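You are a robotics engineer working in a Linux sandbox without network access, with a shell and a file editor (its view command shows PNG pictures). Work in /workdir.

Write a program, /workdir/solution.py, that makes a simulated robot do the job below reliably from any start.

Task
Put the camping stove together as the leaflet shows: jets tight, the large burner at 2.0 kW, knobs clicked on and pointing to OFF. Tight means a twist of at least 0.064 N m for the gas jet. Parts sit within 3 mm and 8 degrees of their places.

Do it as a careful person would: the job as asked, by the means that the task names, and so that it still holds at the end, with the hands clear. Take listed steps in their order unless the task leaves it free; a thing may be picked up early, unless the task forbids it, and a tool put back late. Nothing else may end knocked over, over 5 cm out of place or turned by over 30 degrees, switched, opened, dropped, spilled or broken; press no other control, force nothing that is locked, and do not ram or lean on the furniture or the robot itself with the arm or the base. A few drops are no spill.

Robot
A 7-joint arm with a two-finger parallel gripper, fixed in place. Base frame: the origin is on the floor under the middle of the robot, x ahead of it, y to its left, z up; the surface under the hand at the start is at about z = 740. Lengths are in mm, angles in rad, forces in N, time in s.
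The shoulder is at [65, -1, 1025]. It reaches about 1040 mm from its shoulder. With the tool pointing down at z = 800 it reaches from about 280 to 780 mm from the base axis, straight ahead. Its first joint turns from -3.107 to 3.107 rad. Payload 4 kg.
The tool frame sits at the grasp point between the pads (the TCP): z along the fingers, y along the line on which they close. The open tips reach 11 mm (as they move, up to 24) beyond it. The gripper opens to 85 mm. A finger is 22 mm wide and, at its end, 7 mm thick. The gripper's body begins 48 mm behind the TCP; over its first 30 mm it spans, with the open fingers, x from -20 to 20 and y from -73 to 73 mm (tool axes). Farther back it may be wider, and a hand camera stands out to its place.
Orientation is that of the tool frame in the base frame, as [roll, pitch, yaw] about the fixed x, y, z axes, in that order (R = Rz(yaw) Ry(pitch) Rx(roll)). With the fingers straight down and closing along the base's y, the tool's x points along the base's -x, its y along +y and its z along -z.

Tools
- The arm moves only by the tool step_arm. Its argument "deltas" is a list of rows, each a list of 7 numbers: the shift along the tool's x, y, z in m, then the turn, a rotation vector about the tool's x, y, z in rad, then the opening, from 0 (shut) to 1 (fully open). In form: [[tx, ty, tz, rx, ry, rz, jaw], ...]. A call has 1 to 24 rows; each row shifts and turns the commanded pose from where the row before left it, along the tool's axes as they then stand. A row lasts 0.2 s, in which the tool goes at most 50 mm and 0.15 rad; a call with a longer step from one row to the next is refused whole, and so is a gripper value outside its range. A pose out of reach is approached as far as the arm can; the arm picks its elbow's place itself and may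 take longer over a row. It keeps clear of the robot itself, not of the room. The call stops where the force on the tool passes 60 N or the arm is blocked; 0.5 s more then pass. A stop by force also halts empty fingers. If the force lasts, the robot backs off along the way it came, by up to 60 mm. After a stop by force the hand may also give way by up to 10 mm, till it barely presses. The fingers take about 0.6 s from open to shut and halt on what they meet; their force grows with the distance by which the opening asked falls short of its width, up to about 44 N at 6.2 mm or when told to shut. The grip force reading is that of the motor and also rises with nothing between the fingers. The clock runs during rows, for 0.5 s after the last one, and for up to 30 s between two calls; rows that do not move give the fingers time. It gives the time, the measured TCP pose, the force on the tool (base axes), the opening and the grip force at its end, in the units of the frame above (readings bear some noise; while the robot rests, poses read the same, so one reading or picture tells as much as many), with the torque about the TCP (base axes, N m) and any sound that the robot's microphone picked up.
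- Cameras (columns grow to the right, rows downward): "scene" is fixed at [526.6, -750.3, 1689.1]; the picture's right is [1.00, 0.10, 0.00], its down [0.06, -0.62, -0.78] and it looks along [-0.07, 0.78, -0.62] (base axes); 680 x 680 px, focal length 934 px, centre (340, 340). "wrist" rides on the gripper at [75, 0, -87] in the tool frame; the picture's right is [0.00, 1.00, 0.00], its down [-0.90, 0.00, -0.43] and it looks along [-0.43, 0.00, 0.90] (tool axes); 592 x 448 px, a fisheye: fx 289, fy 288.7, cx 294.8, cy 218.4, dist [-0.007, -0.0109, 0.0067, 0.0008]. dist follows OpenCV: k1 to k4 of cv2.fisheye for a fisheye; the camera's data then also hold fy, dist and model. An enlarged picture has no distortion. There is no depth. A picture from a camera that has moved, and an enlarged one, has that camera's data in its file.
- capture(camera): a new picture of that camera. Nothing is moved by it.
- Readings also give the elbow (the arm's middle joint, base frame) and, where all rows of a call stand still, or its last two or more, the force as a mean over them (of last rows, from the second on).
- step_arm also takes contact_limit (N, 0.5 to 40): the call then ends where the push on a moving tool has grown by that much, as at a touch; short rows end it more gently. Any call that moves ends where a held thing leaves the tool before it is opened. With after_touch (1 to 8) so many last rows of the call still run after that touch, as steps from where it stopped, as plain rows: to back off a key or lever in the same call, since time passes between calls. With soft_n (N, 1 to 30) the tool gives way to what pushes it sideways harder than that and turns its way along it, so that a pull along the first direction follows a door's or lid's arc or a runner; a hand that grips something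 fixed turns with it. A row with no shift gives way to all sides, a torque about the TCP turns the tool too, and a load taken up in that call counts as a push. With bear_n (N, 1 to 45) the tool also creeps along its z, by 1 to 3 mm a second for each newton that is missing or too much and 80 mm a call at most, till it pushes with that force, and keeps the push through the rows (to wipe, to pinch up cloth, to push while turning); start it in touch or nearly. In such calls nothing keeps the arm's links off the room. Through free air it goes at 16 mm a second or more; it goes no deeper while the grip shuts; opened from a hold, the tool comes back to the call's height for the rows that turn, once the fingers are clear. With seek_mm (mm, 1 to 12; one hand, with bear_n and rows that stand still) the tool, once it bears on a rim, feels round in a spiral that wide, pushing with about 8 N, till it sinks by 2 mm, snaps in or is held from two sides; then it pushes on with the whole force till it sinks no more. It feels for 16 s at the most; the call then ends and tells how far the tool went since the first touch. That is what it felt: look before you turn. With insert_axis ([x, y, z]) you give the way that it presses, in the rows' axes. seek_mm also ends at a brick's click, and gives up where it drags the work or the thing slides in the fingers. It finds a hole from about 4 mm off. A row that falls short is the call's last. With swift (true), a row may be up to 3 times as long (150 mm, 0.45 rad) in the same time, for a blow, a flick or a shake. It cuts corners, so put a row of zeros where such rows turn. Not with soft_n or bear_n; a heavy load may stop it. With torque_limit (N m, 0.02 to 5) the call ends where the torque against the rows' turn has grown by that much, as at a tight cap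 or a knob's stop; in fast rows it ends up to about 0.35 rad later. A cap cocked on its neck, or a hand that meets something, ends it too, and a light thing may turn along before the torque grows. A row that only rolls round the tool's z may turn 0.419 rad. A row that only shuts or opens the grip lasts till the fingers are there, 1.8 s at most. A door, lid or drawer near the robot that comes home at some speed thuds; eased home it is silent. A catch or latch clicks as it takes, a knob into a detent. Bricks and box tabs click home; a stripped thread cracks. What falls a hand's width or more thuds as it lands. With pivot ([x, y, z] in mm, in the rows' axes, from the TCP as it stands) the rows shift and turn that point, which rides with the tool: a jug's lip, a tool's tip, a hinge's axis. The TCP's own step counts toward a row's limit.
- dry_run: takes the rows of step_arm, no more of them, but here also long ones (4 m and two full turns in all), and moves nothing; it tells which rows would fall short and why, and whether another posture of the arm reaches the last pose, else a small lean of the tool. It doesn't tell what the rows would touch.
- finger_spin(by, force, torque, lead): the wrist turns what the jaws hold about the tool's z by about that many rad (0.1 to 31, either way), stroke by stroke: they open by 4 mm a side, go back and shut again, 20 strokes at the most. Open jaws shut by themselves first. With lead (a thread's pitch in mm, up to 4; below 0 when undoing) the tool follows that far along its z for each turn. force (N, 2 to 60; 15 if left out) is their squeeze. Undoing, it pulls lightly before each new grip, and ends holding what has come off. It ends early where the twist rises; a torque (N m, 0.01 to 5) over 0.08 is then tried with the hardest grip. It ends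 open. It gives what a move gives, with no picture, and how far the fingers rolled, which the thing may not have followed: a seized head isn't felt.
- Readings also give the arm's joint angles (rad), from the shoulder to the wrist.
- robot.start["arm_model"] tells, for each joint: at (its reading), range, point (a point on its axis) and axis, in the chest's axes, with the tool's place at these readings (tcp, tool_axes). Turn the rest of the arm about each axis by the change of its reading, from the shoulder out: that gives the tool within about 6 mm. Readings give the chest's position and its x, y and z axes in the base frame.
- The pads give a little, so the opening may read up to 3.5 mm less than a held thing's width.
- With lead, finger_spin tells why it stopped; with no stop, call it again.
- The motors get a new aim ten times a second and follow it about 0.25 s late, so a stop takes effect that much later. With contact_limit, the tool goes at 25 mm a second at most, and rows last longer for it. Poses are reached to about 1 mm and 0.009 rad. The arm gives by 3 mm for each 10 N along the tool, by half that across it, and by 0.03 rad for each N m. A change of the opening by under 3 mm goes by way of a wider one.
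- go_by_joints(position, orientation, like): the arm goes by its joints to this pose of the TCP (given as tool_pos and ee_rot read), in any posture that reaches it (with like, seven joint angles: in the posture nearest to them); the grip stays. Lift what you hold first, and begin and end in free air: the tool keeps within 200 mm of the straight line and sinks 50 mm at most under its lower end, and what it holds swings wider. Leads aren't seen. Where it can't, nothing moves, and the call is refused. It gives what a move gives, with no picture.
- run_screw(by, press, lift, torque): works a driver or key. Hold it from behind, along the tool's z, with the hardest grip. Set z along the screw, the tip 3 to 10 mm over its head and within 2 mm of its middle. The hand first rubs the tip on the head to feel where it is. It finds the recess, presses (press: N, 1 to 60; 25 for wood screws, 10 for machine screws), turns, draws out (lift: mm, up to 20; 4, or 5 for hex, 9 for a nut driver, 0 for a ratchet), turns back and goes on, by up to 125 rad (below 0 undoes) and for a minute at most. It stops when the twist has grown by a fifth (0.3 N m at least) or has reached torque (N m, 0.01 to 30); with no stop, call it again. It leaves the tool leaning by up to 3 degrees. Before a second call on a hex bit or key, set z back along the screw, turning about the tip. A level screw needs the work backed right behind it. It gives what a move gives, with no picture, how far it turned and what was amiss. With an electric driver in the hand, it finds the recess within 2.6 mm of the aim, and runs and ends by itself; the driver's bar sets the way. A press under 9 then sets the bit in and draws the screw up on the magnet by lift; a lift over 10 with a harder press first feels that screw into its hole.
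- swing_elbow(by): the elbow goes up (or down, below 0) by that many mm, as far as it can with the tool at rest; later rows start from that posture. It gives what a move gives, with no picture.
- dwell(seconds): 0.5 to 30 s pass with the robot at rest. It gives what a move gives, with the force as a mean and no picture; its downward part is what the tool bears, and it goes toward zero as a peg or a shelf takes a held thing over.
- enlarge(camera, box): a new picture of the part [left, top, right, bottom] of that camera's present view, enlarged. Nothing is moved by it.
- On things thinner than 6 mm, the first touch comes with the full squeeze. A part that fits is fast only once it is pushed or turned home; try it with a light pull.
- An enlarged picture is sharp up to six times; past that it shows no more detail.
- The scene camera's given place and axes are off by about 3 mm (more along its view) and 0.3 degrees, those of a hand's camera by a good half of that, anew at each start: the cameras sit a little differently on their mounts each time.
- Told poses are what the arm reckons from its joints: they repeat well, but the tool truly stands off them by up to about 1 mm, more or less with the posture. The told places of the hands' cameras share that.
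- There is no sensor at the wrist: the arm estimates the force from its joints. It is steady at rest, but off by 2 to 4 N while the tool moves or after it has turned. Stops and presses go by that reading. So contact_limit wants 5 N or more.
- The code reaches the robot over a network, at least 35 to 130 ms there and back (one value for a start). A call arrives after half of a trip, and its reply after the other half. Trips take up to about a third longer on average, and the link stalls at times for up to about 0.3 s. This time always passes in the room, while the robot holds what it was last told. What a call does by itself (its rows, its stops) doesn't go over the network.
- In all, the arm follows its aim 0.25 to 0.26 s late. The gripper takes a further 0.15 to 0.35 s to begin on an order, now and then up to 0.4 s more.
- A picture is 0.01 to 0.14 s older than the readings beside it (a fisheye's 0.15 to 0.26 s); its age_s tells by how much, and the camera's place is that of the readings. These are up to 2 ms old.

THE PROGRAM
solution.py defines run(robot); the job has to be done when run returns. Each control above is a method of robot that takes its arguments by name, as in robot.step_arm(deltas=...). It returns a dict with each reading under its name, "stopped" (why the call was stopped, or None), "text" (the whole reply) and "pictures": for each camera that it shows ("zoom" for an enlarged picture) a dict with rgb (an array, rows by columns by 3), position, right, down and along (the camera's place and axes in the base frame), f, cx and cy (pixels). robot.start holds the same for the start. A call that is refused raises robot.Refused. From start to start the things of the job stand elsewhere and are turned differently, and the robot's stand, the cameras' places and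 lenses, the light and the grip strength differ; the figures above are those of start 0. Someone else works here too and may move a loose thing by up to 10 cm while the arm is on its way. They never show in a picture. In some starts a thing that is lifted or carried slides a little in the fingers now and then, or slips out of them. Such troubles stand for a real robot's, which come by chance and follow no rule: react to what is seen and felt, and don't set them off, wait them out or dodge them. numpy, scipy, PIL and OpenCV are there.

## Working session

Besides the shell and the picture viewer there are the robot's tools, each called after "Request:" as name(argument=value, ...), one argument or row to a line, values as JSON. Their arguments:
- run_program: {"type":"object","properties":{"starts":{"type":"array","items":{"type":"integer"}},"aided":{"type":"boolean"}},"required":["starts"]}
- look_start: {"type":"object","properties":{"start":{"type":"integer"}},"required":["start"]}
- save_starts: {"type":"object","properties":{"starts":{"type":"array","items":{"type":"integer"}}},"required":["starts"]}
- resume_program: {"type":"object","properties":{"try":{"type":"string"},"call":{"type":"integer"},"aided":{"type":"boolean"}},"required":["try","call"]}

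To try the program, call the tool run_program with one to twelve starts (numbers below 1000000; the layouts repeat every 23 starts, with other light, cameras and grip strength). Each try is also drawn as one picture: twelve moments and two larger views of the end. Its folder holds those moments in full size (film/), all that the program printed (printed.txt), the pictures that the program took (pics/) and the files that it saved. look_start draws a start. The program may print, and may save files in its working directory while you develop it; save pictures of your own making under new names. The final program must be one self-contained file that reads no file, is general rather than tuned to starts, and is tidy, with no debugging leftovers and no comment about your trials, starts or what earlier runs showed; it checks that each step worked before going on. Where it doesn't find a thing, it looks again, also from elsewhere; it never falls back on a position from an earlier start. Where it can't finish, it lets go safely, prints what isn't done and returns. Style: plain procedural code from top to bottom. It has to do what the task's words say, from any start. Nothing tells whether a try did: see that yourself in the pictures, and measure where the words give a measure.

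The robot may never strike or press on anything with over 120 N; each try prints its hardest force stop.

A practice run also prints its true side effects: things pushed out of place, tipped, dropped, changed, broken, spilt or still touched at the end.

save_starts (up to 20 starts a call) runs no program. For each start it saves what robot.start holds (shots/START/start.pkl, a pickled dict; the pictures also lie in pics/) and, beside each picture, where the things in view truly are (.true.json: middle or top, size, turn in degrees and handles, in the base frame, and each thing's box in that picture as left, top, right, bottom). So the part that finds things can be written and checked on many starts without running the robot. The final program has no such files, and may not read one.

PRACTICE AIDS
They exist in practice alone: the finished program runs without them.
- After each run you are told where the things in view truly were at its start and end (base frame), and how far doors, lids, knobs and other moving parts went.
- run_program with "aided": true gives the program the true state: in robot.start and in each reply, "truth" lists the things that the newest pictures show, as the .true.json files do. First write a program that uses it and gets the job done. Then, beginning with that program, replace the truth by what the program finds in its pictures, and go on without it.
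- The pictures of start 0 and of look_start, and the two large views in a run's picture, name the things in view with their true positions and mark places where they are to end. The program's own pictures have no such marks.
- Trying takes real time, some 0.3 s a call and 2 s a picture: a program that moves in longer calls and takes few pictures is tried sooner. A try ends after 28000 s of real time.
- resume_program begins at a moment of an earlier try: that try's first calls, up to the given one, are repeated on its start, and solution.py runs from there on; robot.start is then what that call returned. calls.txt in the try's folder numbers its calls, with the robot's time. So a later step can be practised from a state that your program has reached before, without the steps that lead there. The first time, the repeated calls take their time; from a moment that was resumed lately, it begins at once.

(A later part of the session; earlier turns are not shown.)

View /workdir/tmp/a.png

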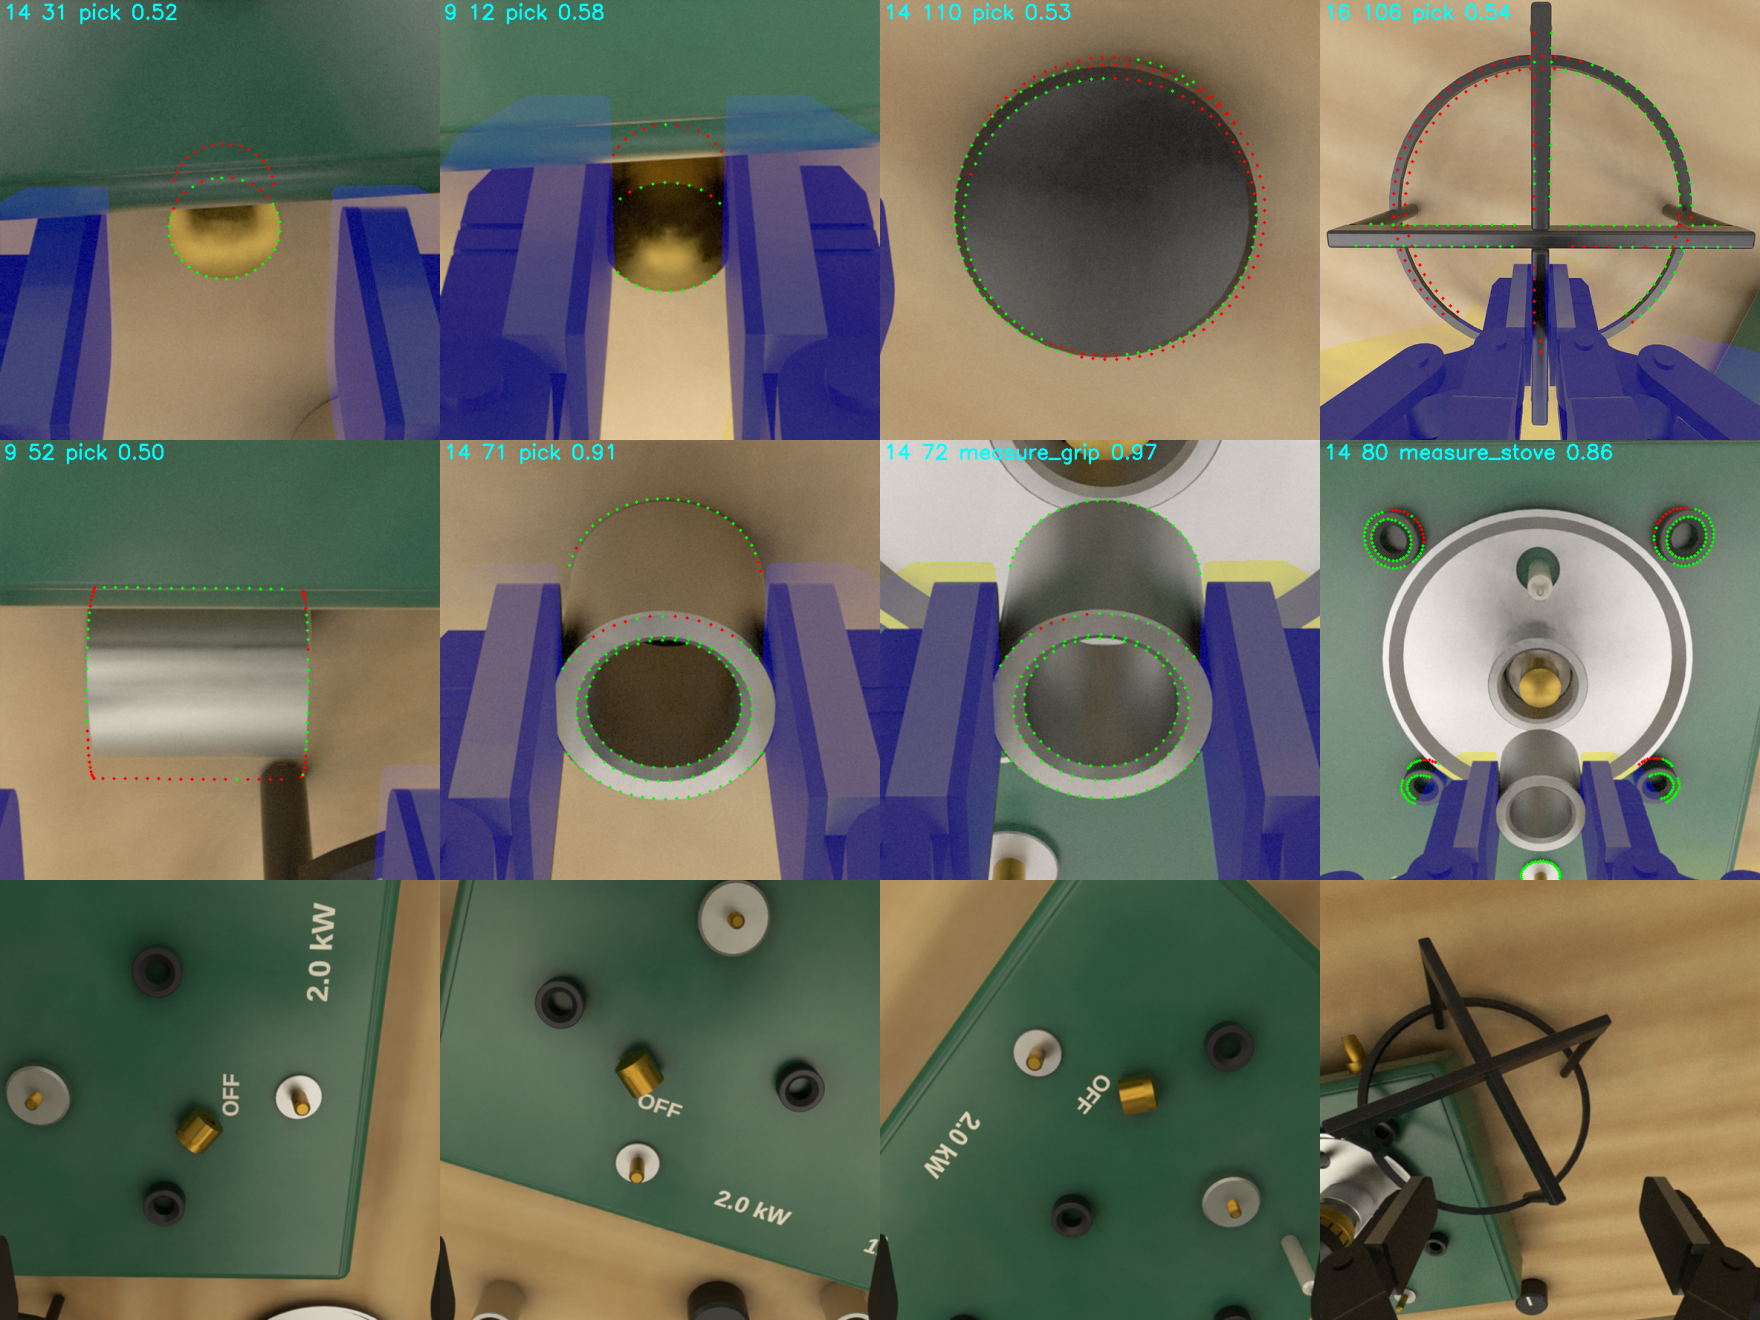

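```bash
cd /workdir && wc -l dev/p[0-9]_*.py && cat dev/p1_model.py dev/p2_vision.py
```

```text
  205 dev/p1_model.py
  201 dev/p2_vision.py
  245 dev/p3_motion.py
  151 dev/p4_spot.py
  199 dev/p5_plan.py
  229 dev/p6_measure.py
  250 dev/p7_job.py
 1480 total
"""Assemble the camping stove in the leaflet's order.

Every part is measured by fitting its edges to pictures of the hand camera: on the
table, in the fingers and on the stove. Lengths are in mm, angles in rad. A pose is a
4 x 4 matrix. A part's frame lies in the middle of its underside, with x toward the
tray's hole, the knob's mark or a bar of the pan support. The stove's frame lies on
its deck between the burners, with x to the right and y to the back.
"""
import cv2
import numpy as np
from scipy.optimize import least_squares
from scipy.spatial import cKDTree
from scipy.spatial.transform import Rotation

# ------------------------------------------------------------------ the task

LEFT, RIGHT = -1, 1  # the deck is marked 2.0 kW at the left burner
STEPS = [('jet', LEFT), ('jet', RIGHT), ('tray', LEFT), ('tray', RIGHT), ('tube', LEFT), ('tube', RIGHT),
         ('large crown', LEFT), ('small crown', RIGHT), ('large cap', LEFT), ('small cap', RIGHT),
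         ('support', LEFT), ('support', RIGHT), ('knob', LEFT), ('knob', RIGHT)]
TWIST = 0.11  # N m, well over the 0.064 that counts as tight
PLACE_TOLERANCE, ANGLE_TOLERANCE = 2.8, np.radians(7)

# ------------------------------------------------------------------ the things

TABLE = 740.0
DECK = 54.0  # height of the stove's deck over the table
BODY = (-180.0, -131.0, 180.0, 81.0)  # outline of the stove
BURNER_X, STUD_TOP = 88.0, 16.0
SPINDLE_Y, SPINDLE_TOP = -99.0, 15.0
IGNITER_Y, IGNITER_TOP = 36.0, 38.0
SQUARE = 46.67  # the grommets stand this far from a burner, in x and in y
PITCH = 0.8  # of a jet's thread
CELL = 1.5  # of the plan views in which parts are spotted
SEARCH = 60  # a fallen part is sought this far round a place
NEAREST = 260.0  # the wrist keeps this far from the arm's first axis
TAKE_GAP, LEAVE_GAP = 12.0, 7.0  # the fingers open this much wider than a part

# An edge shows where the camera sees its wall (outer 1, inner -1) or its end (top 1, underside -1).
TOP, BRIM, FOOT, UNDER, FAR, OUTLINE = (0, 1), (1, 1), (1, -1), (0, -1), (-1, 0), (0, 0)

# width: where it is gripped. hold: height of the finger tips on it. seat: height of
# its underside over the deck. entry: how far it slides on. view: radius of the look
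# at its seat. rims: (radius, z, type of edge).
CROWN = [(15.73, 16, TOP), (14.55, 14.75, TOP), (8.2, 9.9, TOP), (16.8, 0, UNDER), (13.6, 0, UNDER)]
CAP = [(12.8, 0, UNDER), (14, 1.2, UNDER)]
PARTS = {
    'jet': dict(radius=7, height=14, width=13.8, hold=3.5, seat=6, entry=9, view=75,
                rims=[(6.98, 12, BRIM), (6.85, 0.1, FOOT), (2.8, 0.1, UNDER)]),
    'tray': dict(radius=55, height=18, width=33, hold=5, seat=0, entry=38, view=110,
                 rims=[(55.2, 7, BRIM), (53.0, 7, TOP), (49.1, 1.8, TOP),
                       (17.25, 18, BRIM), (13.8, 18, TOP), (12.75, 16.5, TOP)]),
    'tube': dict(radius=12, height=26, width=23.7, hold=14.5, seat=6, entry=14, view=75,
                 rims=[(11.63, 26, BRIM), (12, 0.2, FOOT), (9.18, 26, TOP), (8.15, 25, TOP),
                       (9.18, 0, UNDER), (8.15, 1, UNDER)]),
    'large crown': dict(radius=27, height=16, width=53.6, hold=3, seat=26, entry=12, view=75,
                        rims=[(27, 16, BRIM), (26.95, 6.2, FOOT)] + CROWN),
    'small crown': dict(radius=20, height=16, width=39.7, hold=3, seat=26, entry=12, view=75,
                        rims=[(20, 16, BRIM), (19.9, 6.2, FOOT)] + CROWN),
    'large cap': dict(radius=28, height=16, width=55.4, hold=5, seat=36, entry=6, view=75,
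                      rims=[(27.95, 14, BRIM), (27.95, 6, FOOT), (26, 16, BRIM)] + CAP),
    'small cap': dict(radius=21, height=16, width=41.5, hold=5, seat=36, entry=6, view=75,
                      rims=[(20.95, 14, BRIM), (20.95, 6, FOOT), (18.96, 16, BRIM)] + CAP),
    'support': dict(radius=69, height=70, width=5, hold=56, seat=0, entry=8, view=110,
                    rims=[(68, 24, FAR), (68, 20, FOOT), (64.1, 23, FOOT), (64.1, 20, FAR)]),
    'knob': dict(radius=17, height=20, width=33.5, hold=3.5, seat=2, entry=13.5, view=30,
                 rims=[(17, 17.9, BRIM), (17.05, 0.1, FOOT), (15, 20, BRIM)]),
}
PERIOD = {'tray': 2 * np.pi, 'knob': 2 * np.pi, 'support': np.pi / 2}  # the others may sit turned any way
BAR = (68.5, 2.55, 58.2)  # a support's bar: half length, half width, height of its underside
HOLE = (36.2, 7.5, 1.5)  # the tray's hole for the igniter: x, radius, height
MARK = (1.5, 14.0, 1.4)  # the knob's mark: from x, to x, half width
GROMMET = [(8.45, 8.0, FAR), (6.2, 8.0, TOP), (8.55, 0.2, FOOT)]
BOSS = [(11.2, 6.0, TOP), (11.9, 4.8, TOP)]
SPINDLE = [(8.85, 1.5, TOP), (2.05, 14.0, TOP)]

state = {}


class Trouble(Exception):
    """A step did not work, but may be tried again."""


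class DeadEnd(Exception):
    """The job cannot go on."""


# ------------------------------------------------------------------ geometry

def wrap(angle):
    return (angle + np.pi) % (2 * np.pi) - np.pi


def turned(rotvec):
    return Rotation.from_rotvec(rotvec).as_matrix()


def rotvec_of(rotation):
    return Rotation.from_matrix(rotation).as_rotvec()


def pose_of(position, rotation=np.eye(3)):
    pose = np.eye(4)
    pose[:3, :3], pose[:3, 3] = rotation, position
    return pose


def upright(x, y, z, yaw=0.0):
    c, s = np.cos(yaw), np.sin(yaw)
    return np.array([[c, -s, 0, x], [s, c, 0, y], [0, 0, 1, z], [0, 0, 0, 1.0]])


def raised(pose, height):
    return upright(0, 0, height) @ pose


def apply(pose, points):
    return np.asarray(points, float) @ pose[:3, :3].T + pose[:3, 3]


def between(frame, pose):
    """The pose as seen from the frame."""
    return np.linalg.solve(frame, pose)


def yaw_of(pose):
    """Heading of the x axis, whatever the lean about y."""
    y = pose[:3, 1] * np.sign(pose[2, 2])
    return np.arctan2(-y[0], y[1])


def tilt_of(pose):
    return np.arccos(np.clip(pose[2, 2], -1, 1))


def grid(*axes):
    return np.stack(np.meshgrid(*axes, indexing='ij'), -1).reshape(-1, len(axes)).astype(float)


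# ------------------------------------------------------------------ edge models
# One row for each sample of an edge: point, tangent, outward direction, type.

def ring(radius, z, shows=TOP, x=0.0, y=0.0):
    angle = np.linspace(0, 2 * np.pi, int(np.clip(5 * radius, 24, 80)), endpoint=False)
    c, s, o = np.cos(angle), np.sin(angle), 0 * angle
    return np.stack([x + radius * c, y + radius * s, z + o, -s, c, o, c, s, o, shows[0] + o, shows[1] + o], 1)


def strip(start, end, half_width, z, shows, count):
    """The two long edges of a strip along x."""
    return np.array([[x, sign * half_width, z, 1, 0, 0, 0, sign, 0, *shows]
                     for sign in (-1, 1) for x in np.linspace(start, end, count)])


def placed_edges(edges, pose):
    turn = pose[:3, :3].T
    return np.hstack([apply(pose, edges[:, :3]), edges[:, 3:6] @ turn, edges[:, 6:9] @ turn, edges[:, 9:]])


def round_edges(kind):
    return np.vstack([ring(*rim) for rim in PARTS[kind]['rims']])


def body_edges(kind):
    """A part's rims, and the outline of the wall between the first two of them."""
    (_, high, _), (radius, low, _) = PARTS[kind]['rims'][:2]
    wall = [[radius * np.cos(angle), radius * np.sin(angle), z, 0, 0, 1, np.cos(angle), np.sin(angle), 0, *OUTLINE]
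            for angle, z in grid(np.radians(np.arange(0, 360, 15)), np.arange(low + 1, high - 1, 1.4))]
    return np.vstack([round_edges(kind), *wall])


def key_edges(kind):
    """The edges that tell how a part is turned; None for a plain round part."""
    if kind == 'tray':
        return ring(HOLE[1], HOLE[2], x=HOLE[0])
    if kind == 'knob':
        return strip(*MARK, PARTS[kind]['height'], TOP, 14)
    if kind == 'support':
        arm = np.vstack([strip(10, BAR[0] - 6, BAR[1], z, shows, 14)
                         for z, shows in ((PARTS[kind]['height'], FAR), (BAR[2], FOOT))])
        return np.vstack([placed_edges(arm, upright(0, 0, 0, k * np.pi / 2)) for k in range(4)])
    return None


def part_edges(kind):
    keys = key_edges(kind)
    return round_edges(kind) if keys is None else np.vstack([round_edges(kind), keys])


def grommets():
    return [(side * BURNER_X + x, y) for side in (-1, 1) for x in (-SQUARE, SQUARE) for y in (-SQUARE, SQUARE)]


def stove_edges():
    """The stove's grommets, and those bosses and spindles that are still bare."""
    covered = {(kind, side) for kind, side, _ in state['fitted']}
    edges = [ring(*rim, x, y) for x, y in grommets() for rim in GROMMET]
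    for side in (-1, 1):
        if ('tray', side) not in covered:
            edges += [ring(*rim, x=side * BURNER_X) for rim in BOSS]
        if ('knob', side) not in covered:
            edges += [ring(*rim, x=side * BURNER_X, y=SPINDLE_Y) for rim in SPINDLE]
    return np.vstack(edges)


# ------------------------------------------------------------------ the hand's shape

def tip_reach(opening):
    """How far the finger tips stand beyond the TCP; they swing on 57 mm links."""
    return np.sqrt(57.15 ** 2 - (opening / 2 - 5.2) ** 2) - 32.65


def finger_sections(opening):
    """Cross sections of a finger from its tip back: half width, inner y, outer y, z."""
    y, z = opening / 2, tip_reach(opening)
    return np.array([(11, y, y + 8, z), (11, y, y + 14, z - 8), (12, y, y + 17, z - 36),
                     (17, y - 2, min(y + 42, 73), z - 52), (20, 0, 73, -50)])


def hand_hulls(opening):
    """Convex pieces, in the tool frame, that cover the gripper."""
    sections = finger_sections(opening)
    hulls = [grid((-22, 22), (-73, 73), (-70, -45))]
    for sign in (-1, 1):
        corners = [grid((-x, x), (sign * inner, sign * outer), [z]) for x, inner, outer, z in sections]
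        hulls += [np.vstack(pair) for pair in zip(corners, corners[1:])]
    return hulls


# ------------------------------------------------------------------ pictures

def project(picture, points):
    """Pixel coordinates of points of the base frame."""
    camera = picture['camera']
    x, y, z = np.moveaxis((points - camera[:3, 3]) @ camera[:3, :3], -1, 0)
    if picture.get('model') == 'fisheye':
        off_axis = np.hypot(x, y) + 1e-9
        angle = np.arctan2(off_axis, z)
        scale = angle * np.polyval([*picture['dist'][::-1], 1], angle ** 2) / off_axis
    else:
        scale = 1 / np.maximum(z, 1.0)
    return np.stack([picture['cx'] - 0.5 + picture['f'] * x * scale,
                     picture['cy'] - 0.5 + picture.get('fy', picture['f']) * y * scale], -1)


def sample(image, pixels):
    """The image's values at these pixels, zero outside it."""
    height, width = image.shape[:2]
    u, v = np.moveaxis(np.rint(pixels).astype(int), -1, 0)
    values = image[np.clip(v, 0, height - 1), np.clip(u, 0, width - 1)]
    values[(u < 0) | (v < 0) | (u >= width) | (v >= height)] = 0
    return values


def with_camera(picture):
    axes = np.stack([picture['right'], picture['down'], picture['along']], 1)
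    return dict(picture, camera=pose_of(picture['position'], axes), free=np.ones(picture['rgb'].shape[:2], np.uint8))


def blank_out(picture, points):
    """Leave out of use whatever lies behind the convex body with these corners."""
    hull = cv2.convexHull(np.clip(project(picture, points), -2e4, 2e4).astype(np.int32))
    cv2.fillConvexPoly(picture['free'], hull, 0)
    cv2.polylines(picture['free'], [hull], True, 0, max(3, int(picture['f'] / 100)))


def hand_picture(raw, tool, opening):
    picture = dict(with_camera(raw), tool=tool, camera=tool @ state['mount'])
    for hull in hand_hulls(opening):
        blank_out(picture, apply(tool, hull))
    return picture


def find_edges(picture):
    """Add the picture's edges to it: as a field of directions and as sub-pixel points."""
    if 'field' in picture:
        return
    soft = cv2.GaussianBlur(np.sqrt(picture['rgb'].astype(np.float32) + 10), (0, 0), 1.4)
    gy, gx = np.gradient(soft, axis=(0, 1))
    c, s = (gx * gx - gy * gy).sum(2), 2 * (gx * gy).sum(2)
    strength, angle = np.sqrt(np.hypot(c, s)), np.arctan2(s, c) / 2
    normal = np.dstack([np.cos(angle), np.sin(angle)])
    pixels = np.dstack(np.indices(angle.shape, np.float32)[::-1])
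    ahead, behind = (cv2.remap(strength, pixels + k * normal, None, cv2.INTER_LINEAR) for k in (1, -1))
    free = picture['free'] > 0
    grain = max(np.percentile(strength, 35), 0.008)
    shading = np.sqrt(np.square(np.gradient(cv2.GaussianBlur(soft, (0, 0), 5), axis=(0, 1))).sum((0, 3)))
    weight = free * (strength >= ahead) * (strength > behind) * np.clip((strength - shading) / grain / 3 - 0.6, 0, 1)
    direction = np.dstack([np.cos(2 * angle), np.sin(2 * angle)])
    on = weight > 0.15
    shift = 0.5 * (behind - ahead)[on] / (behind + ahead - 2 * strength)[on]
    picture['field'] = (direction * weight[..., None]).astype(np.float32)
    picture['points'] = pixels[on] + shift[:, None] * normal[on]
    picture['directions'] = direction[on]


def visible_edges(picture, edges, pose):
    """Which samples of the model show, with their pixels, normals and doubled directions."""
    world = placed_edges(edges, pose)
    pixels = project(picture, world[:, :3])
    sight = picture['camera'][:3, 3] - world[:, :3]
    sight /= np.linalg.norm(sight, axis=1, keepdims=True)
    wall, end = (sight * world[:, 6:9]).sum(1), sight @ pose[:3, 2]
    grazing = ~world[:, 9:].any(1) & (np.abs(wall) < 0.13 * np.sqrt(1.0001 - end ** 2)) & (np.abs(end) < 0.9)
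    facing = (wall * world[:, 9] > 0) | (end * world[:, 10] > 0.2) | grazing
    shown = np.flatnonzero(facing & (sample(picture['free'], pixels) > 0))
    along = project(picture, world[shown, :3] + 0.1 * world[shown, 3:6]) - pixels[shown]
    angle = np.arctan2(along[:, 0], -along[:, 1])
    normals, directions = (np.stack([np.cos(k * angle), np.sin(k * angle)], 1) for k in (1, 2))
    return shown, pixels[shown], normals, directions


def pixels_per_mm(picture, pose):
    return picture['f'] / np.linalg.norm(pose[:3, 3] - picture['camera'][:3, 3])


def match_edges(picture, edges, pose, within):
    """Pair model samples with picture edges up to `within` mm off. Also tells how many show."""
    shown, pixels, normals, directions = visible_edges(picture, edges, pose)
    limit = max(1.6, within * pixels_per_mm(picture, pose))
    tree = cKDTree(np.hstack([picture['points'], 1.2 * limit * picture['directions']]), balanced_tree=False)
    distance, nearest = tree.query(np.hstack([pixels, 1.2 * limit * directions]), distance_upper_bound=limit)
    hit = np.isfinite(distance)
    return (edges[shown[hit], :3], picture['points'][nearest[hit]], normals[hit]), len(shown)


def misfit(picture, pairs, pose):
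    """Distances of paired edges, in units of their scatter."""
    points, found, normals = pairs
    scatter = np.hypot(0.6, 0.12 * pixels_per_mm(picture, pose))
    return ((project(picture, apply(pose, points)) - found) * normals).sum(1) / scatter


def varied(pose, frame, changes):
    """The pose after each of these shifts and turns, which are given in the frame."""
    moves = np.tile(np.eye(4), (len(changes), 1, 1))
    moves[:, :3, :3], moves[:, :3, 3] = turned(changes[:, 3:]), changes[:, :3]
    return frame @ moves @ between(frame, pose)


def blurred_field(picture, pose, blur):
    sigma = max(1.2, blur * pixels_per_mm(picture, pose))
    return cv2.GaussianBlur(picture['field'], (0, 0), sigma) * 2.5 * sigma


def agreement(picture, field, points, directions):
    """For each row of points, how well they lie on edges that run in these directions."""
    along = (sample(field, project(picture, points)) * directions).sum(2)
    return np.clip(along, -0.2, 1).sum(1) / max(len(directions), 30)


def search(pictures, edges, guess, frame, spread):
    """Coarse to fine random search for the change of pose that lays the model on edges."""
    random = np.random.default_rng(0)
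    changes = random.normal(size=(1500, 6)) * spread
    blur, best = max(0.3, 0.22 * max(spread[:3])), np.zeros(6)
    for level in range(7):
        poses = varied(guess, frame, changes)
        score = -0.004 * ((changes / np.maximum(spread, 1e-9)) ** 2).sum(1)
        for picture in pictures:
            shown, _, _, directions = visible_edges(picture, edges, varied(guess, frame, best[None])[0])
            points = edges[shown, :3] @ poses[:, :3, :3].transpose(0, 2, 1) + poses[:, None, :3, 3]
            score += agreement(picture, blurred_field(picture, guess, blur), points, directions) / len(pictures)
        elite = changes[np.argsort(-score)[:30]]
        best, blur = elite[0], max(0.15, 0.62 * blur)
        jitter = random.normal(size=(600, 6)) * spread * 0.3 * 0.66 ** level
        changes = np.vstack([elite, np.repeat(elite, 20, 0) + jitter])
    return best


def fit(pictures, edges, guess, spread, frame=None):
    """Fit an edge model near a guess, which may be off by about `spread` (three shifts and
    three turns, in the frame). Gives the pose and the share of its edges that were found."""
    frame = guess if frame is None else frame
    spread = np.array(spread, float)
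    for picture in pictures:
        find_edges(picture)
    values = search(pictures, edges, guess, frame, spread) / np.maximum(spread, 1e-9)

    def pose_at(values):
        return varied(guess, frame, (values * spread)[None])[0]

    def residuals(values, pairs):
        pose = pose_at(values)
        return np.concatenate([misfit(*each, pose) for each in zip(pictures, pairs)] + [values / 2] * 16)

    for within in (0.6, 0.4, 0.3):
        pairs = [match_edges(picture, edges, pose_at(values), within)[0] for picture in pictures]
        values = least_squares(residuals, values, args=(pairs,), loss='soft_l1', max_nfev=15).x
    matches = [match_edges(picture, edges, pose_at(values), 0.3) for picture in pictures]
    return pose_at(values), sum(len(pairs[0]) for pairs, _ in matches) / max(30, sum(n for _, n in matches))


def best_yaw(picture, kind, pose):
    """Turn a part about its axis till its key edges lie on edges of the picture."""
    keys, field = key_edges(kind), blurred_field(picture, pose, 0.5)
    if keys is None:
        return pose
    poses = [pose @ upright(0, 0, 0, yaw) for yaw in np.radians(np.arange(0, 360, 1.5))]
    scores = []
    for candidate in poses:
        _, pixels, _, directions = visible_edges(picture, keys, candidate)
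        scores.append((sample(field, pixels) * directions).sum())
    return poses[int(np.argmax(scores))]
```

```bash
cd /workdir && cat dev/p3_motion.py dev/p4_spot.py
```

```text
# ------------------------------------------------------------------ moving the arm

def read(reply):
    """Keep a reply's readings. The commanded pose stays within the arm's accuracy of them."""
    tool = pose_of(reply['tool_pos'], Rotation.from_euler('xyz', reply['ee_rot']).as_matrix())
    aim = state.get('aim', tool)
    shift = np.clip(aim[:3, 3] - tool[:3, 3], -0.7, 0.7)
    turn = np.clip(rotvec_of(aim[:3, :3] @ tool[:3, :3].T), -0.006, 0.006)
    state.update(tool=tool, aim=pose_of(tool[:3, 3] + shift, turned(turn) @ tool[:3, :3]),
                 opening=reply['opening'], joints=reply['joint angles'],
                 has_snapped=state.get('has_snapped') or 'snap' in reply['text'])
    return reply


def begin(robot):
    start = robot.start
    read(start)
    joints = np.array(start['arm_model']['point'])
    state.update(robot=robot, jaw=85.0, fitted=[], loose=[], clues=[], leaflet=[], held=None, last=None,
                 shoulder=start['chest position'] + np.array([*joints[0, :2], joints[1, 2]]),
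                 upper_arm=np.linalg.norm(joints[3] - joints[1]), forearm=np.linalg.norm(joints[5] - joints[3]),
                 hand=np.linalg.norm(start['arm_model']['tcp'] - joints[5]))
    state['lens'] = with_camera(start['pictures']['wrist'])
    state['mount'] = between(state['tool'], state['lens']['camera'])


def hand_pose(position, heading, lean=0.0):
    """Fingers down, the camera's side toward the heading, the tips swung that way by the lean."""
    return upright(*position, heading) @ np.diag([1.0, -1, -1, 1]) @ pose_of((0, 0, 0), turned([0, lean, 0]))


def bearing(position):
    return np.arctan2(position[1] - state['shoulder'][1], position[0] - state['shoulder'][0])


def radius_of(position):
    return np.linalg.norm((position - state['shoulder'])[:2])


def outward(angle):
    return np.array([np.cos(angle), np.sin(angle), 0])


def wrist_of(pose):
    return pose[:3, 3] - state['hand'] * pose[:3, 2]


def spare_reach(pose):
    return state['upper_arm'] + state['forearm'] - np.linalg.norm(wrist_of(pose) - state['shoulder'])


def roll_of(pose):
    """About where the last joint stands in this pose."""
    return wrap(yaw_of(pose) - bearing(wrist_of(pose)))


def wrist_joints(pose):
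    """Where the last three joints stand in this pose, with the elbow up."""
    offset = wrist_of(pose) - state['shoulder']
    span, upper, fore = np.linalg.norm(offset), state['upper_arm'], state['forearm']
    slope = np.arcsin(offset[2] / span) - np.arccos(np.clip((span ** 2 + fore ** 2 - upper ** 2) / (2 * span * fore), -1, 1))
    bend = between(hand_pose((0, 0, 0), bearing(wrist_of(pose)), np.pi / 2 + slope), pose)
    return np.array([np.arctan2(bend[1, 2], -bend[0, 2]), tilt_of(bend), np.arctan2(bend[2, 1], bend[2, 0])])


def within_reach(pose, spare=2.0):
    """The pose, moved toward the shoulder or away from it as far as the arm needs."""
    pose = pose.copy()
    for _ in range(12):
        move = max(0.0, NEAREST - radius_of(wrist_of(pose))) - max(0.0, spare - spare_reach(pose))
        pose[:3, 3] += move * outward(bearing(wrist_of(pose)))
    return pose


def follow(poses, **options):
    """Go through these poses, one row each."""
    for first in range(0, len(poses), 24):
        rows = []
        for pose in poses[first:first + 24]:
            step = between(state['aim'], pose)
            rows.append([*(step[:3, 3] / 1000).tolist(), *rotvec_of(step[:3, :3]).tolist(), float(state['jaw'] / 85)])
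            state['aim'] = pose
        reply = read(state['robot'].step_arm(deltas=rows, **options))
        if state['held'] and abs(state['opening'] - state['width']) > 2:
            raise Trouble(f"the {state['held']} slipped")
        if reply['stopped']:
            break
    return reply


def rest(rows=1, **options):
    return follow([state['aim']] * rows, **options)


def set_jaw(opening):
    state['jaw'] = min(opening, 85.0)
    return rest()


def straight(start, goal, step):
    shift, turn = goal[:3, 3] - start[:3, 3], rotvec_of(goal[:3, :3] @ start[:3, :3].T)
    count = int(max(np.linalg.norm(shift) / step, np.linalg.norm(turn) / 0.1)) + 1
    return [pose_of(start[:3, 3] + share * shift, turned(share * turn) @ start[:3, :3])
            for share in np.arange(1, count + 1) / count]


def go(poses):
    """Follow a way through free air and come to rest at its end."""
    goal = poses[-1]
    for _ in range(3):
        reply = follow(poses + [goal])
        if reply['stopped']:
            raise Trouble('the arm was ' + reply['stopped'])
        error = between(goal, state['tool'])
        if np.linalg.norm(error[:3, 3]) < 1.3 and np.linalg.norm(rotvec_of(error[:3, :3])) < 0.012:
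            return
        poses = straight(state['aim'], goal, 15)
    if np.linalg.norm(error[:3, 3]) > 4:
        raise Trouble('the arm fell short of its aim')


def go_straight(goal, step=20):
    go(straight(state['aim'], goal, step))


def feel_to(goal, limit=8.0, step=2.5):
    """Go straight and slowly; tells whether a touch ended the move."""
    return bool(follow(straight(state['aim'], goal, step), contact_limit=limit)['stopped'])


def polar(pose, roll=0.0):
    """A tool pose as radius and bearing from the shoulder, height, roll (near the given one) and lean."""
    position, heading = pose[:3, 3], yaw_of(pose)
    return np.array([radius_of(position), bearing(position), position[2],
                     roll + wrap(heading - bearing(position) - roll), np.arcsin(pose[:3, 2] @ outward(heading))])


def from_polar(stop):
    radius, angle, z, roll, lean = stop
    x, y, _ = state['shoulder'] + radius * outward(angle)
    return within_reach(hand_pose((x, y, z), angle + roll, lean))


def divided(start, end, step, turn):
    """Polar stops after the start up to the end, no farther apart than the step and the turn."""
    radius, angle, z, roll, lean = end - start
    length = np.linalg.norm([radius, angle * max(start[0], end[0]), z])
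    return np.linspace(start, end, 2 + int(max(length / step, np.hypot(angle + roll, lean) / turn)))[1:]


def sweep(stops, goal, step):
    """Swing round the shoulder through these polar stops, the last of which stands for the goal."""
    poses = [from_polar(stop) for a, b in zip(stops, stops[1:]) for stop in divided(a, b, step, 0.12)]
    way = [state['aim']]
    for pose in poses[:-1] + [goal]:
        change = between(way[-1], pose)
        is_long = np.linalg.norm(change[:3, 3]) > 45 or np.linalg.norm(rotvec_of(change[:3, :3])) > 0.135
        way += straight(way[-1], pose, step) if is_long else [pose]
    go(way[1:])


def travel(goal):
    """With an empty hand: rise over all things, swing round on the inner one of both radii, and sink."""
    start, end = polar(state['aim'], state['joints'][6]), polar(goal)
    tops = [IGNITER_TOP] + [pose[2, 3] + PARTS[kind]['height'] for kind, _, pose in state['fitted']]
    up, over = start.copy(), end.copy()
    up[2], over[2] = np.maximum([start[2], end[2]], TABLE + DECK + max(tops) + 40)
    inner, outer = (up, over) if up[0] < over[0] else (over, up)
    sweep([start, up, inner + (outer - inner) * [0.1, 0.8, 0.5, 0.7, 0.3], over, end], goal, 38)


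def untwist():
    """If the arm is twisted, take up the plain posture high over the table: elbow up, fingers down."""
    _, pitch, swing, _, twist, bend, _ = state['joints']
    if pitch > -0.2 and abs(swing) < 0.7 and abs(twist) < 1.5 and bend > 0:
        return
    angle, robot = float(bearing(state['tool'][:3, 3])), state['robot']
    follow(straight(state['aim'], within_reach(raised(state['aim'], max(0, TABLE + 300 - state['aim'][2, 3]))), 25))
    for radius, turn in grid((420, 370), (0, -0.2, 0.2)).tolist():
        home = hand_pose(state['shoulder'] + radius * outward(angle + turn) + (0, 0, 20), angle + turn)
        try:
            reply = robot.go_by_joints(position=home[:3, 3].tolist(), orientation=[np.pi, 0.0, angle + turn],
                                       like=[angle + turn, 0.3, 0.0, 1.5, 0.0, 1.3, 0.0])
        except robot.Refused:
            continue
        state['aim'] = home
        read(reply)
        return


# ------------------------------------------------------------------ looking with the hand

def look(point, radius):
    """An enlarged hand picture of the ball of this radius round the point."""
    lens = dict(state['lens'], camera=state['tool'] @ state['mount'])
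    half = np.clip(lens['f'] * np.arctan(radius / np.linalg.norm(point - lens['camera'][:3, 3])), 50, 190)
    height, width = lens['rgb'].shape[:2]
    u, v = np.clip(project(lens, point), half, [width - half, height - half])
    reply = state['robot'].enlarge(camera='wrist', box=[float(k) for k in (u - half, v - half, u + half, v + half)])
    return hand_picture(reply['pictures']['zoom'], state['tool'], state['opening'])


def look_at_part(kind, pose):
    return look(apply(pose, (0, 0, PARTS[kind]['height'] * 0.6)), PARTS[kind]['radius'] + 11)


def look_around():
    return hand_picture(state['robot'].capture(camera='wrist')['pictures']['wrist'], state['tool'], state['opening'])


def look_at_scene():
    return with_camera(state['robot'].capture(camera='scene')['pictures']['scene'])


def view_from(pose):
    """Go to this pose for a look, or as far over it as things stand in the way."""
    points, around = hand_points(state['jaw']), obstacles()
    while clearance(apply(within_reach(pose, 10), points), around) < 12:
        pose = raised(pose, 5)
    travel(within_reach(raised(pose, 10), 10))


def view_from_above(point, distance):
    """Bring the camera this far over the point, or as nearly over it as the arm reaches."""
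    for lean in np.arange(0, 1.0, 0.05):
        pose = hand_pose((0, 0, 0), bearing(point), lean)
        slant = max(0.0, lean - 0.55)
        eye = point + distance * (np.array([0, 0, np.cos(slant)]) - np.sin(slant) * outward(bearing(point)))
        pose[:3, 3] = eye - apply(pose, state['mount'][:3, 3])
        if spare_reach(pose) > 15:
            break
    view_from(pose)


def look_from_three_sides(point, radius):
    pictures, state['jaw'] = [], 85.0
    roll = 1.9 if spare_reach(hand_pose(point + (0, 0, 130), 0)) > -20 else 1.2
    for turn in np.array([1, 0, -1]) * np.copysign(roll, state['joints'][6]):
        pose = hand_pose((0, 0, 0), bearing(point) + turn)
        pose[:3, 3] = point - apply(pose @ state['mount'], (0, -10, 215))
        view_from(pose)
        pictures.append(look(point, radius))
    return pictures


# ------------------------------------------------------------------ spotting things by colour

def ramp(values, none, full):
    return np.clip((values - none) / (full - none), 0, 1).astype(np.float32)


def colours(picture):
    """Lightness, blue over red and green over red, as logarithms."""
    logs = np.log(cv2.GaussianBlur(picture['rgb'].astype(np.float32), (0, 0), 0.8) + 4)
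    return np.dstack([logs.mean(2), logs[..., 2] - logs[..., 0], logs[..., 1] - logs[..., 0]])


def floor_plan(frame, half_x, half_y, cell):
    """A level grid of points round the frame's origin, at the table's height."""
    xs, ys = np.arange(-half_x, half_x, cell), np.arange(-half_y, half_y, cell)
    return apply(upright(*frame[:2, 3], TABLE, yaw_of(frame)), grid(xs, ys, [0])).reshape(len(xs), len(ys), 3)


def plan_pixels(picture, plan, height):
    return np.clip(project(picture, plan + [0, 0, height]), -9, 9999).astype(np.float32)


def plan_view(picture, image, plan, height):
    """What the image shows at this height over each point of the plan."""
    return cv2.remap(image, plan_pixels(picture, plan, height), None, cv2.INTER_LINEAR)


def ring_mean(image, inner, outer):
    """The mean over a ring round each cell of a plan view."""
    steps = np.arange(-int(outer / CELL) - 1, int(outer / CELL) + 2) * CELL
    radius = np.hypot(*np.meshgrid(steps, steps))
    kernel = ramp(np.minimum(radius - inner, outer - radius), -CELL / 2, CELL / 2)
    return cv2.filter2D(image, -1, kernel / kernel.sum())


def spot_stove(picture):
    """The rough pose of a green patch of the stove's size, or None."""
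    left, front, right, back = BODY
    plan = floor_plan(np.eye(4), 1100, 1100, 3.0)
    green = ramp(colours(picture)[..., 2], 0.15, 0.35) * picture['free']
    deck = plan_view(picture, green, plan, DECK)
    whole = cv2.morphologyEx(deck, cv2.MORPH_CLOSE, np.ones((3, 3)))
    footprint = np.minimum(whole, plan_view(picture, green, plan, 14)) > 0.5
    footprint = cv2.morphologyEx(footprint.astype(np.uint8), cv2.MORPH_OPEN, np.ones((3, 3)))
    for outline in cv2.findContours(footprint, cv2.RETR_EXTERNAL, cv2.CHAIN_APPROX_NONE)[0]:
        middle, sides, angle = cv2.minAreaRect(plan[outline[:, 0, 1], outline[:, 0, 0], :2].astype(np.float32))
        if abs(max(sides) - (right - left)) < 30 and abs(min(sides) - (back - front)) < 30:
            yaw = np.radians(angle) + (np.pi / 2 if sides[0] < sides[1] else 0)
            holes = cv2.GaussianBlur(1 - green, (0, 0), 2)
            poses = [upright(*middle, TABLE + DECK, yaw + turn) @ upright(x, y - (front + back) / 2, 0)
                     for turn, x, y in grid((0, np.pi), np.arange(-12, 13, 2), np.arange(-12, 13, 2))]
            marks = [(x, y, 4) for x, y in grommets()]
            return max(poses, key=lambda pose: sample(holes, project(picture, apply(pose, marks))).sum())
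    return None


def tints(picture, plan):
    """The picture's colours, less those of the bare table."""
    colour = colours(picture)
    table = plan_view(picture, colour, plan, 0)[plan_view(picture, picture['free'], plan, 0) > 0]
    table = table[(table[:, 1] < -0.3) & (table[:, 2] < 0)]
    if not len(table):
        raise Trouble('the table is not in view')
    return np.moveaxis(colour - np.median(table[table[:, 0] >= np.median(table[:, 0])], 0), -1, 0)


def likeness(picture, plan):
    """For each kind of part, how much each point of the plan looks as if one stood there."""
    light, blue, green = tints(picture, plan)
    free = (picture['free'] * (light > -2.4)).astype(np.float32)
    seen = plan_view(picture, free, plan, 8)
    grey = ramp(blue, 0.14, 0.32) * ramp(green, 0.45, 0.3)
    brass = ramp(blue, -0.12, -0.32)
    dark = ramp(cv2.morphologyEx(light, cv2.MORPH_BLACKHAT, np.ones((25, 25))), 0.15, 0.6)
    black = cv2.dilate(grey, np.ones((5, 5))) * ramp(light, -0.35, -0.6)
    white = grey * ramp(cv2.morphologyEx(light, cv2.MORPH_TOPHAT, np.ones((11, 11))), 0.15, 0.4)
    foreign = np.max([brass, black, ramp(blue, 0.14, 0.32)], 0)
    pixels = {height: plan_pixels(picture, plan, height) for height in (1, 6, 14, 21, 26, 66)}

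    def view(image, *heights):
        """Seen at two heights at once, an upright cylinder shrinks to its footprint."""
        return np.min([cv2.remap(image * free, pixels[height], None, cv2.INTER_LINEAR) for height in heights], 0)

    def crowded(low, high, radius):
        return ring_mean(np.maximum(view(foreign, low, high), 1 - seen), radius + 1.5, radius + 4.5)

    def disc(image, low, high, hole, radius):
        inside = view(image, low, high)
        filled = np.minimum(ring_mean(inside, hole, radius - 1.5), ring_mean(inside, radius - 4.5, radius - 1.5))
        return filled - crowded(low, high, radius)

    marked = 0.3 * ramp(ring_mean(view(white, 21), 0, 13), 0.01, 0.04)
    mouth, hoop = view(dark, 26), view(dark, 21)
    tube = np.minimum(ring_mean(mouth, 0, 6) - ring_mean(mouth, 10, 12), 1.3 * ring_mean(view(grey, 26), 9, 12))
    support = ring_mean(hoop, 65, 67) - (ring_mean(hoop, 55, 59) + ring_mean(hoop, 73, 77)) / 2
    scores = {'jet': disc(brass, 1, 14, 0, 6.5), 'tray': disc(grey, 1, 6, 20, 55), 'tube': tube - crowded(1, 26, 14),
              'knob': disc(np.maximum(grey, black), 1, 21, 0, 17) + marked - 0.2,
              'support': np.minimum(support, ring_mean(view(dark, 66), 0, 4)) + 0.1}
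    for size in ('large', 'small'):
        scores[size + ' crown'] = disc(brass, 6, 14, 10, PARTS[size + ' crown']['radius'])
        scores[size + ' cap'] = disc(black, 6, 14, 0, PARTS[size + ' cap']['radius']) - marked
    return scores


def note_parts(picture, plan):
    """Bring the list of loose parts, (score, kind, position), up to date from a picture."""
    def trust(position):
        offset = position - picture['camera'][:3, 3]
        return 1 - 0.4 * ramp(np.linalg.norm(offset[:2]) / -offset[2], 0.6, 1.3)

    def in_clear_view(kind, position):
        rim = ring(PARTS[kind]['radius'] + 6, position[2] + 10, TOP, *position[:2])[:, :3]
        on_plan = np.linalg.norm(plan[20:-20:4, 20:-20:4] - position, axis=2).min() < 4 * CELL
        return on_plan and trust(position) > 0.9 and sample(picture['free'], project(picture, rim)).mean() > 0.95

    candidates = [entry for entry in state['loose'] if not in_clear_view(*entry[1:])]
    for kind, score in likeness(picture, plan).items():
        peaks = (score > 0.4) & (score >= cv2.dilate(score, np.ones((9, 9))))
        candidates += [(value * trust(position), kind, position) for value, position in zip(score[peaks], plan[peaks])
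                       if is_on_table(position) and not over_stove(position)]
    state['loose'] = []
    for score, kind, position in sorted(candidates, key=lambda candidate: -candidate[0]):
        gaps = [np.linalg.norm(position - there) - PARTS[other]['radius'] for _, other, there in state['loose']]
        if score > 0.4 and min(gaps, default=np.inf) > PARTS[kind]['radius'] - 4:
            state['loose'].append((score, kind, position))


def is_on_table(position):
    return radius_of(position) > NEAREST and apply(np.linalg.inv(state['stove']), position)[1] > BODY[1] - 190


def over_stove(position):
    x, y, _ = apply(np.linalg.inv(state['stove']), position)
    return BODY[0] < x < BODY[2] and BODY[1] < y < BODY[3]


def forget_part(position):
    state['loose'] = [entry for entry in state['loose'] if np.linalg.norm((entry[2] - position)[:2]) > 15]


def note_leaflet(pictures):
    """Whatever hides the table behind the stove in all pictures stands there, sloping back."""
    cell = 16.0
    plan = floor_plan(state['stove'] @ upright(0, BODY[3] + 160, 0), 420, 130, cell)
    table = floor_plan(state['stove'], 600, 200, 8.0)
    bare = [plan_view(picture, (tints(picture, table)[1] < 0.16) * picture['free'], plan, 0) for picture in pictures]
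    hidden = cv2.morphologyEx(1 - np.max(bare, 0), cv2.MORPH_OPEN, np.ones((9, 3)))
    tops = TABLE + np.minimum(270, 2.8 * cell * np.cumsum(hidden, 1))
    state['leaflet'] = [(x, y, cell, top) for (x, y, _), top in zip(plan[hidden > 0], tops[hidden > 0])]
```

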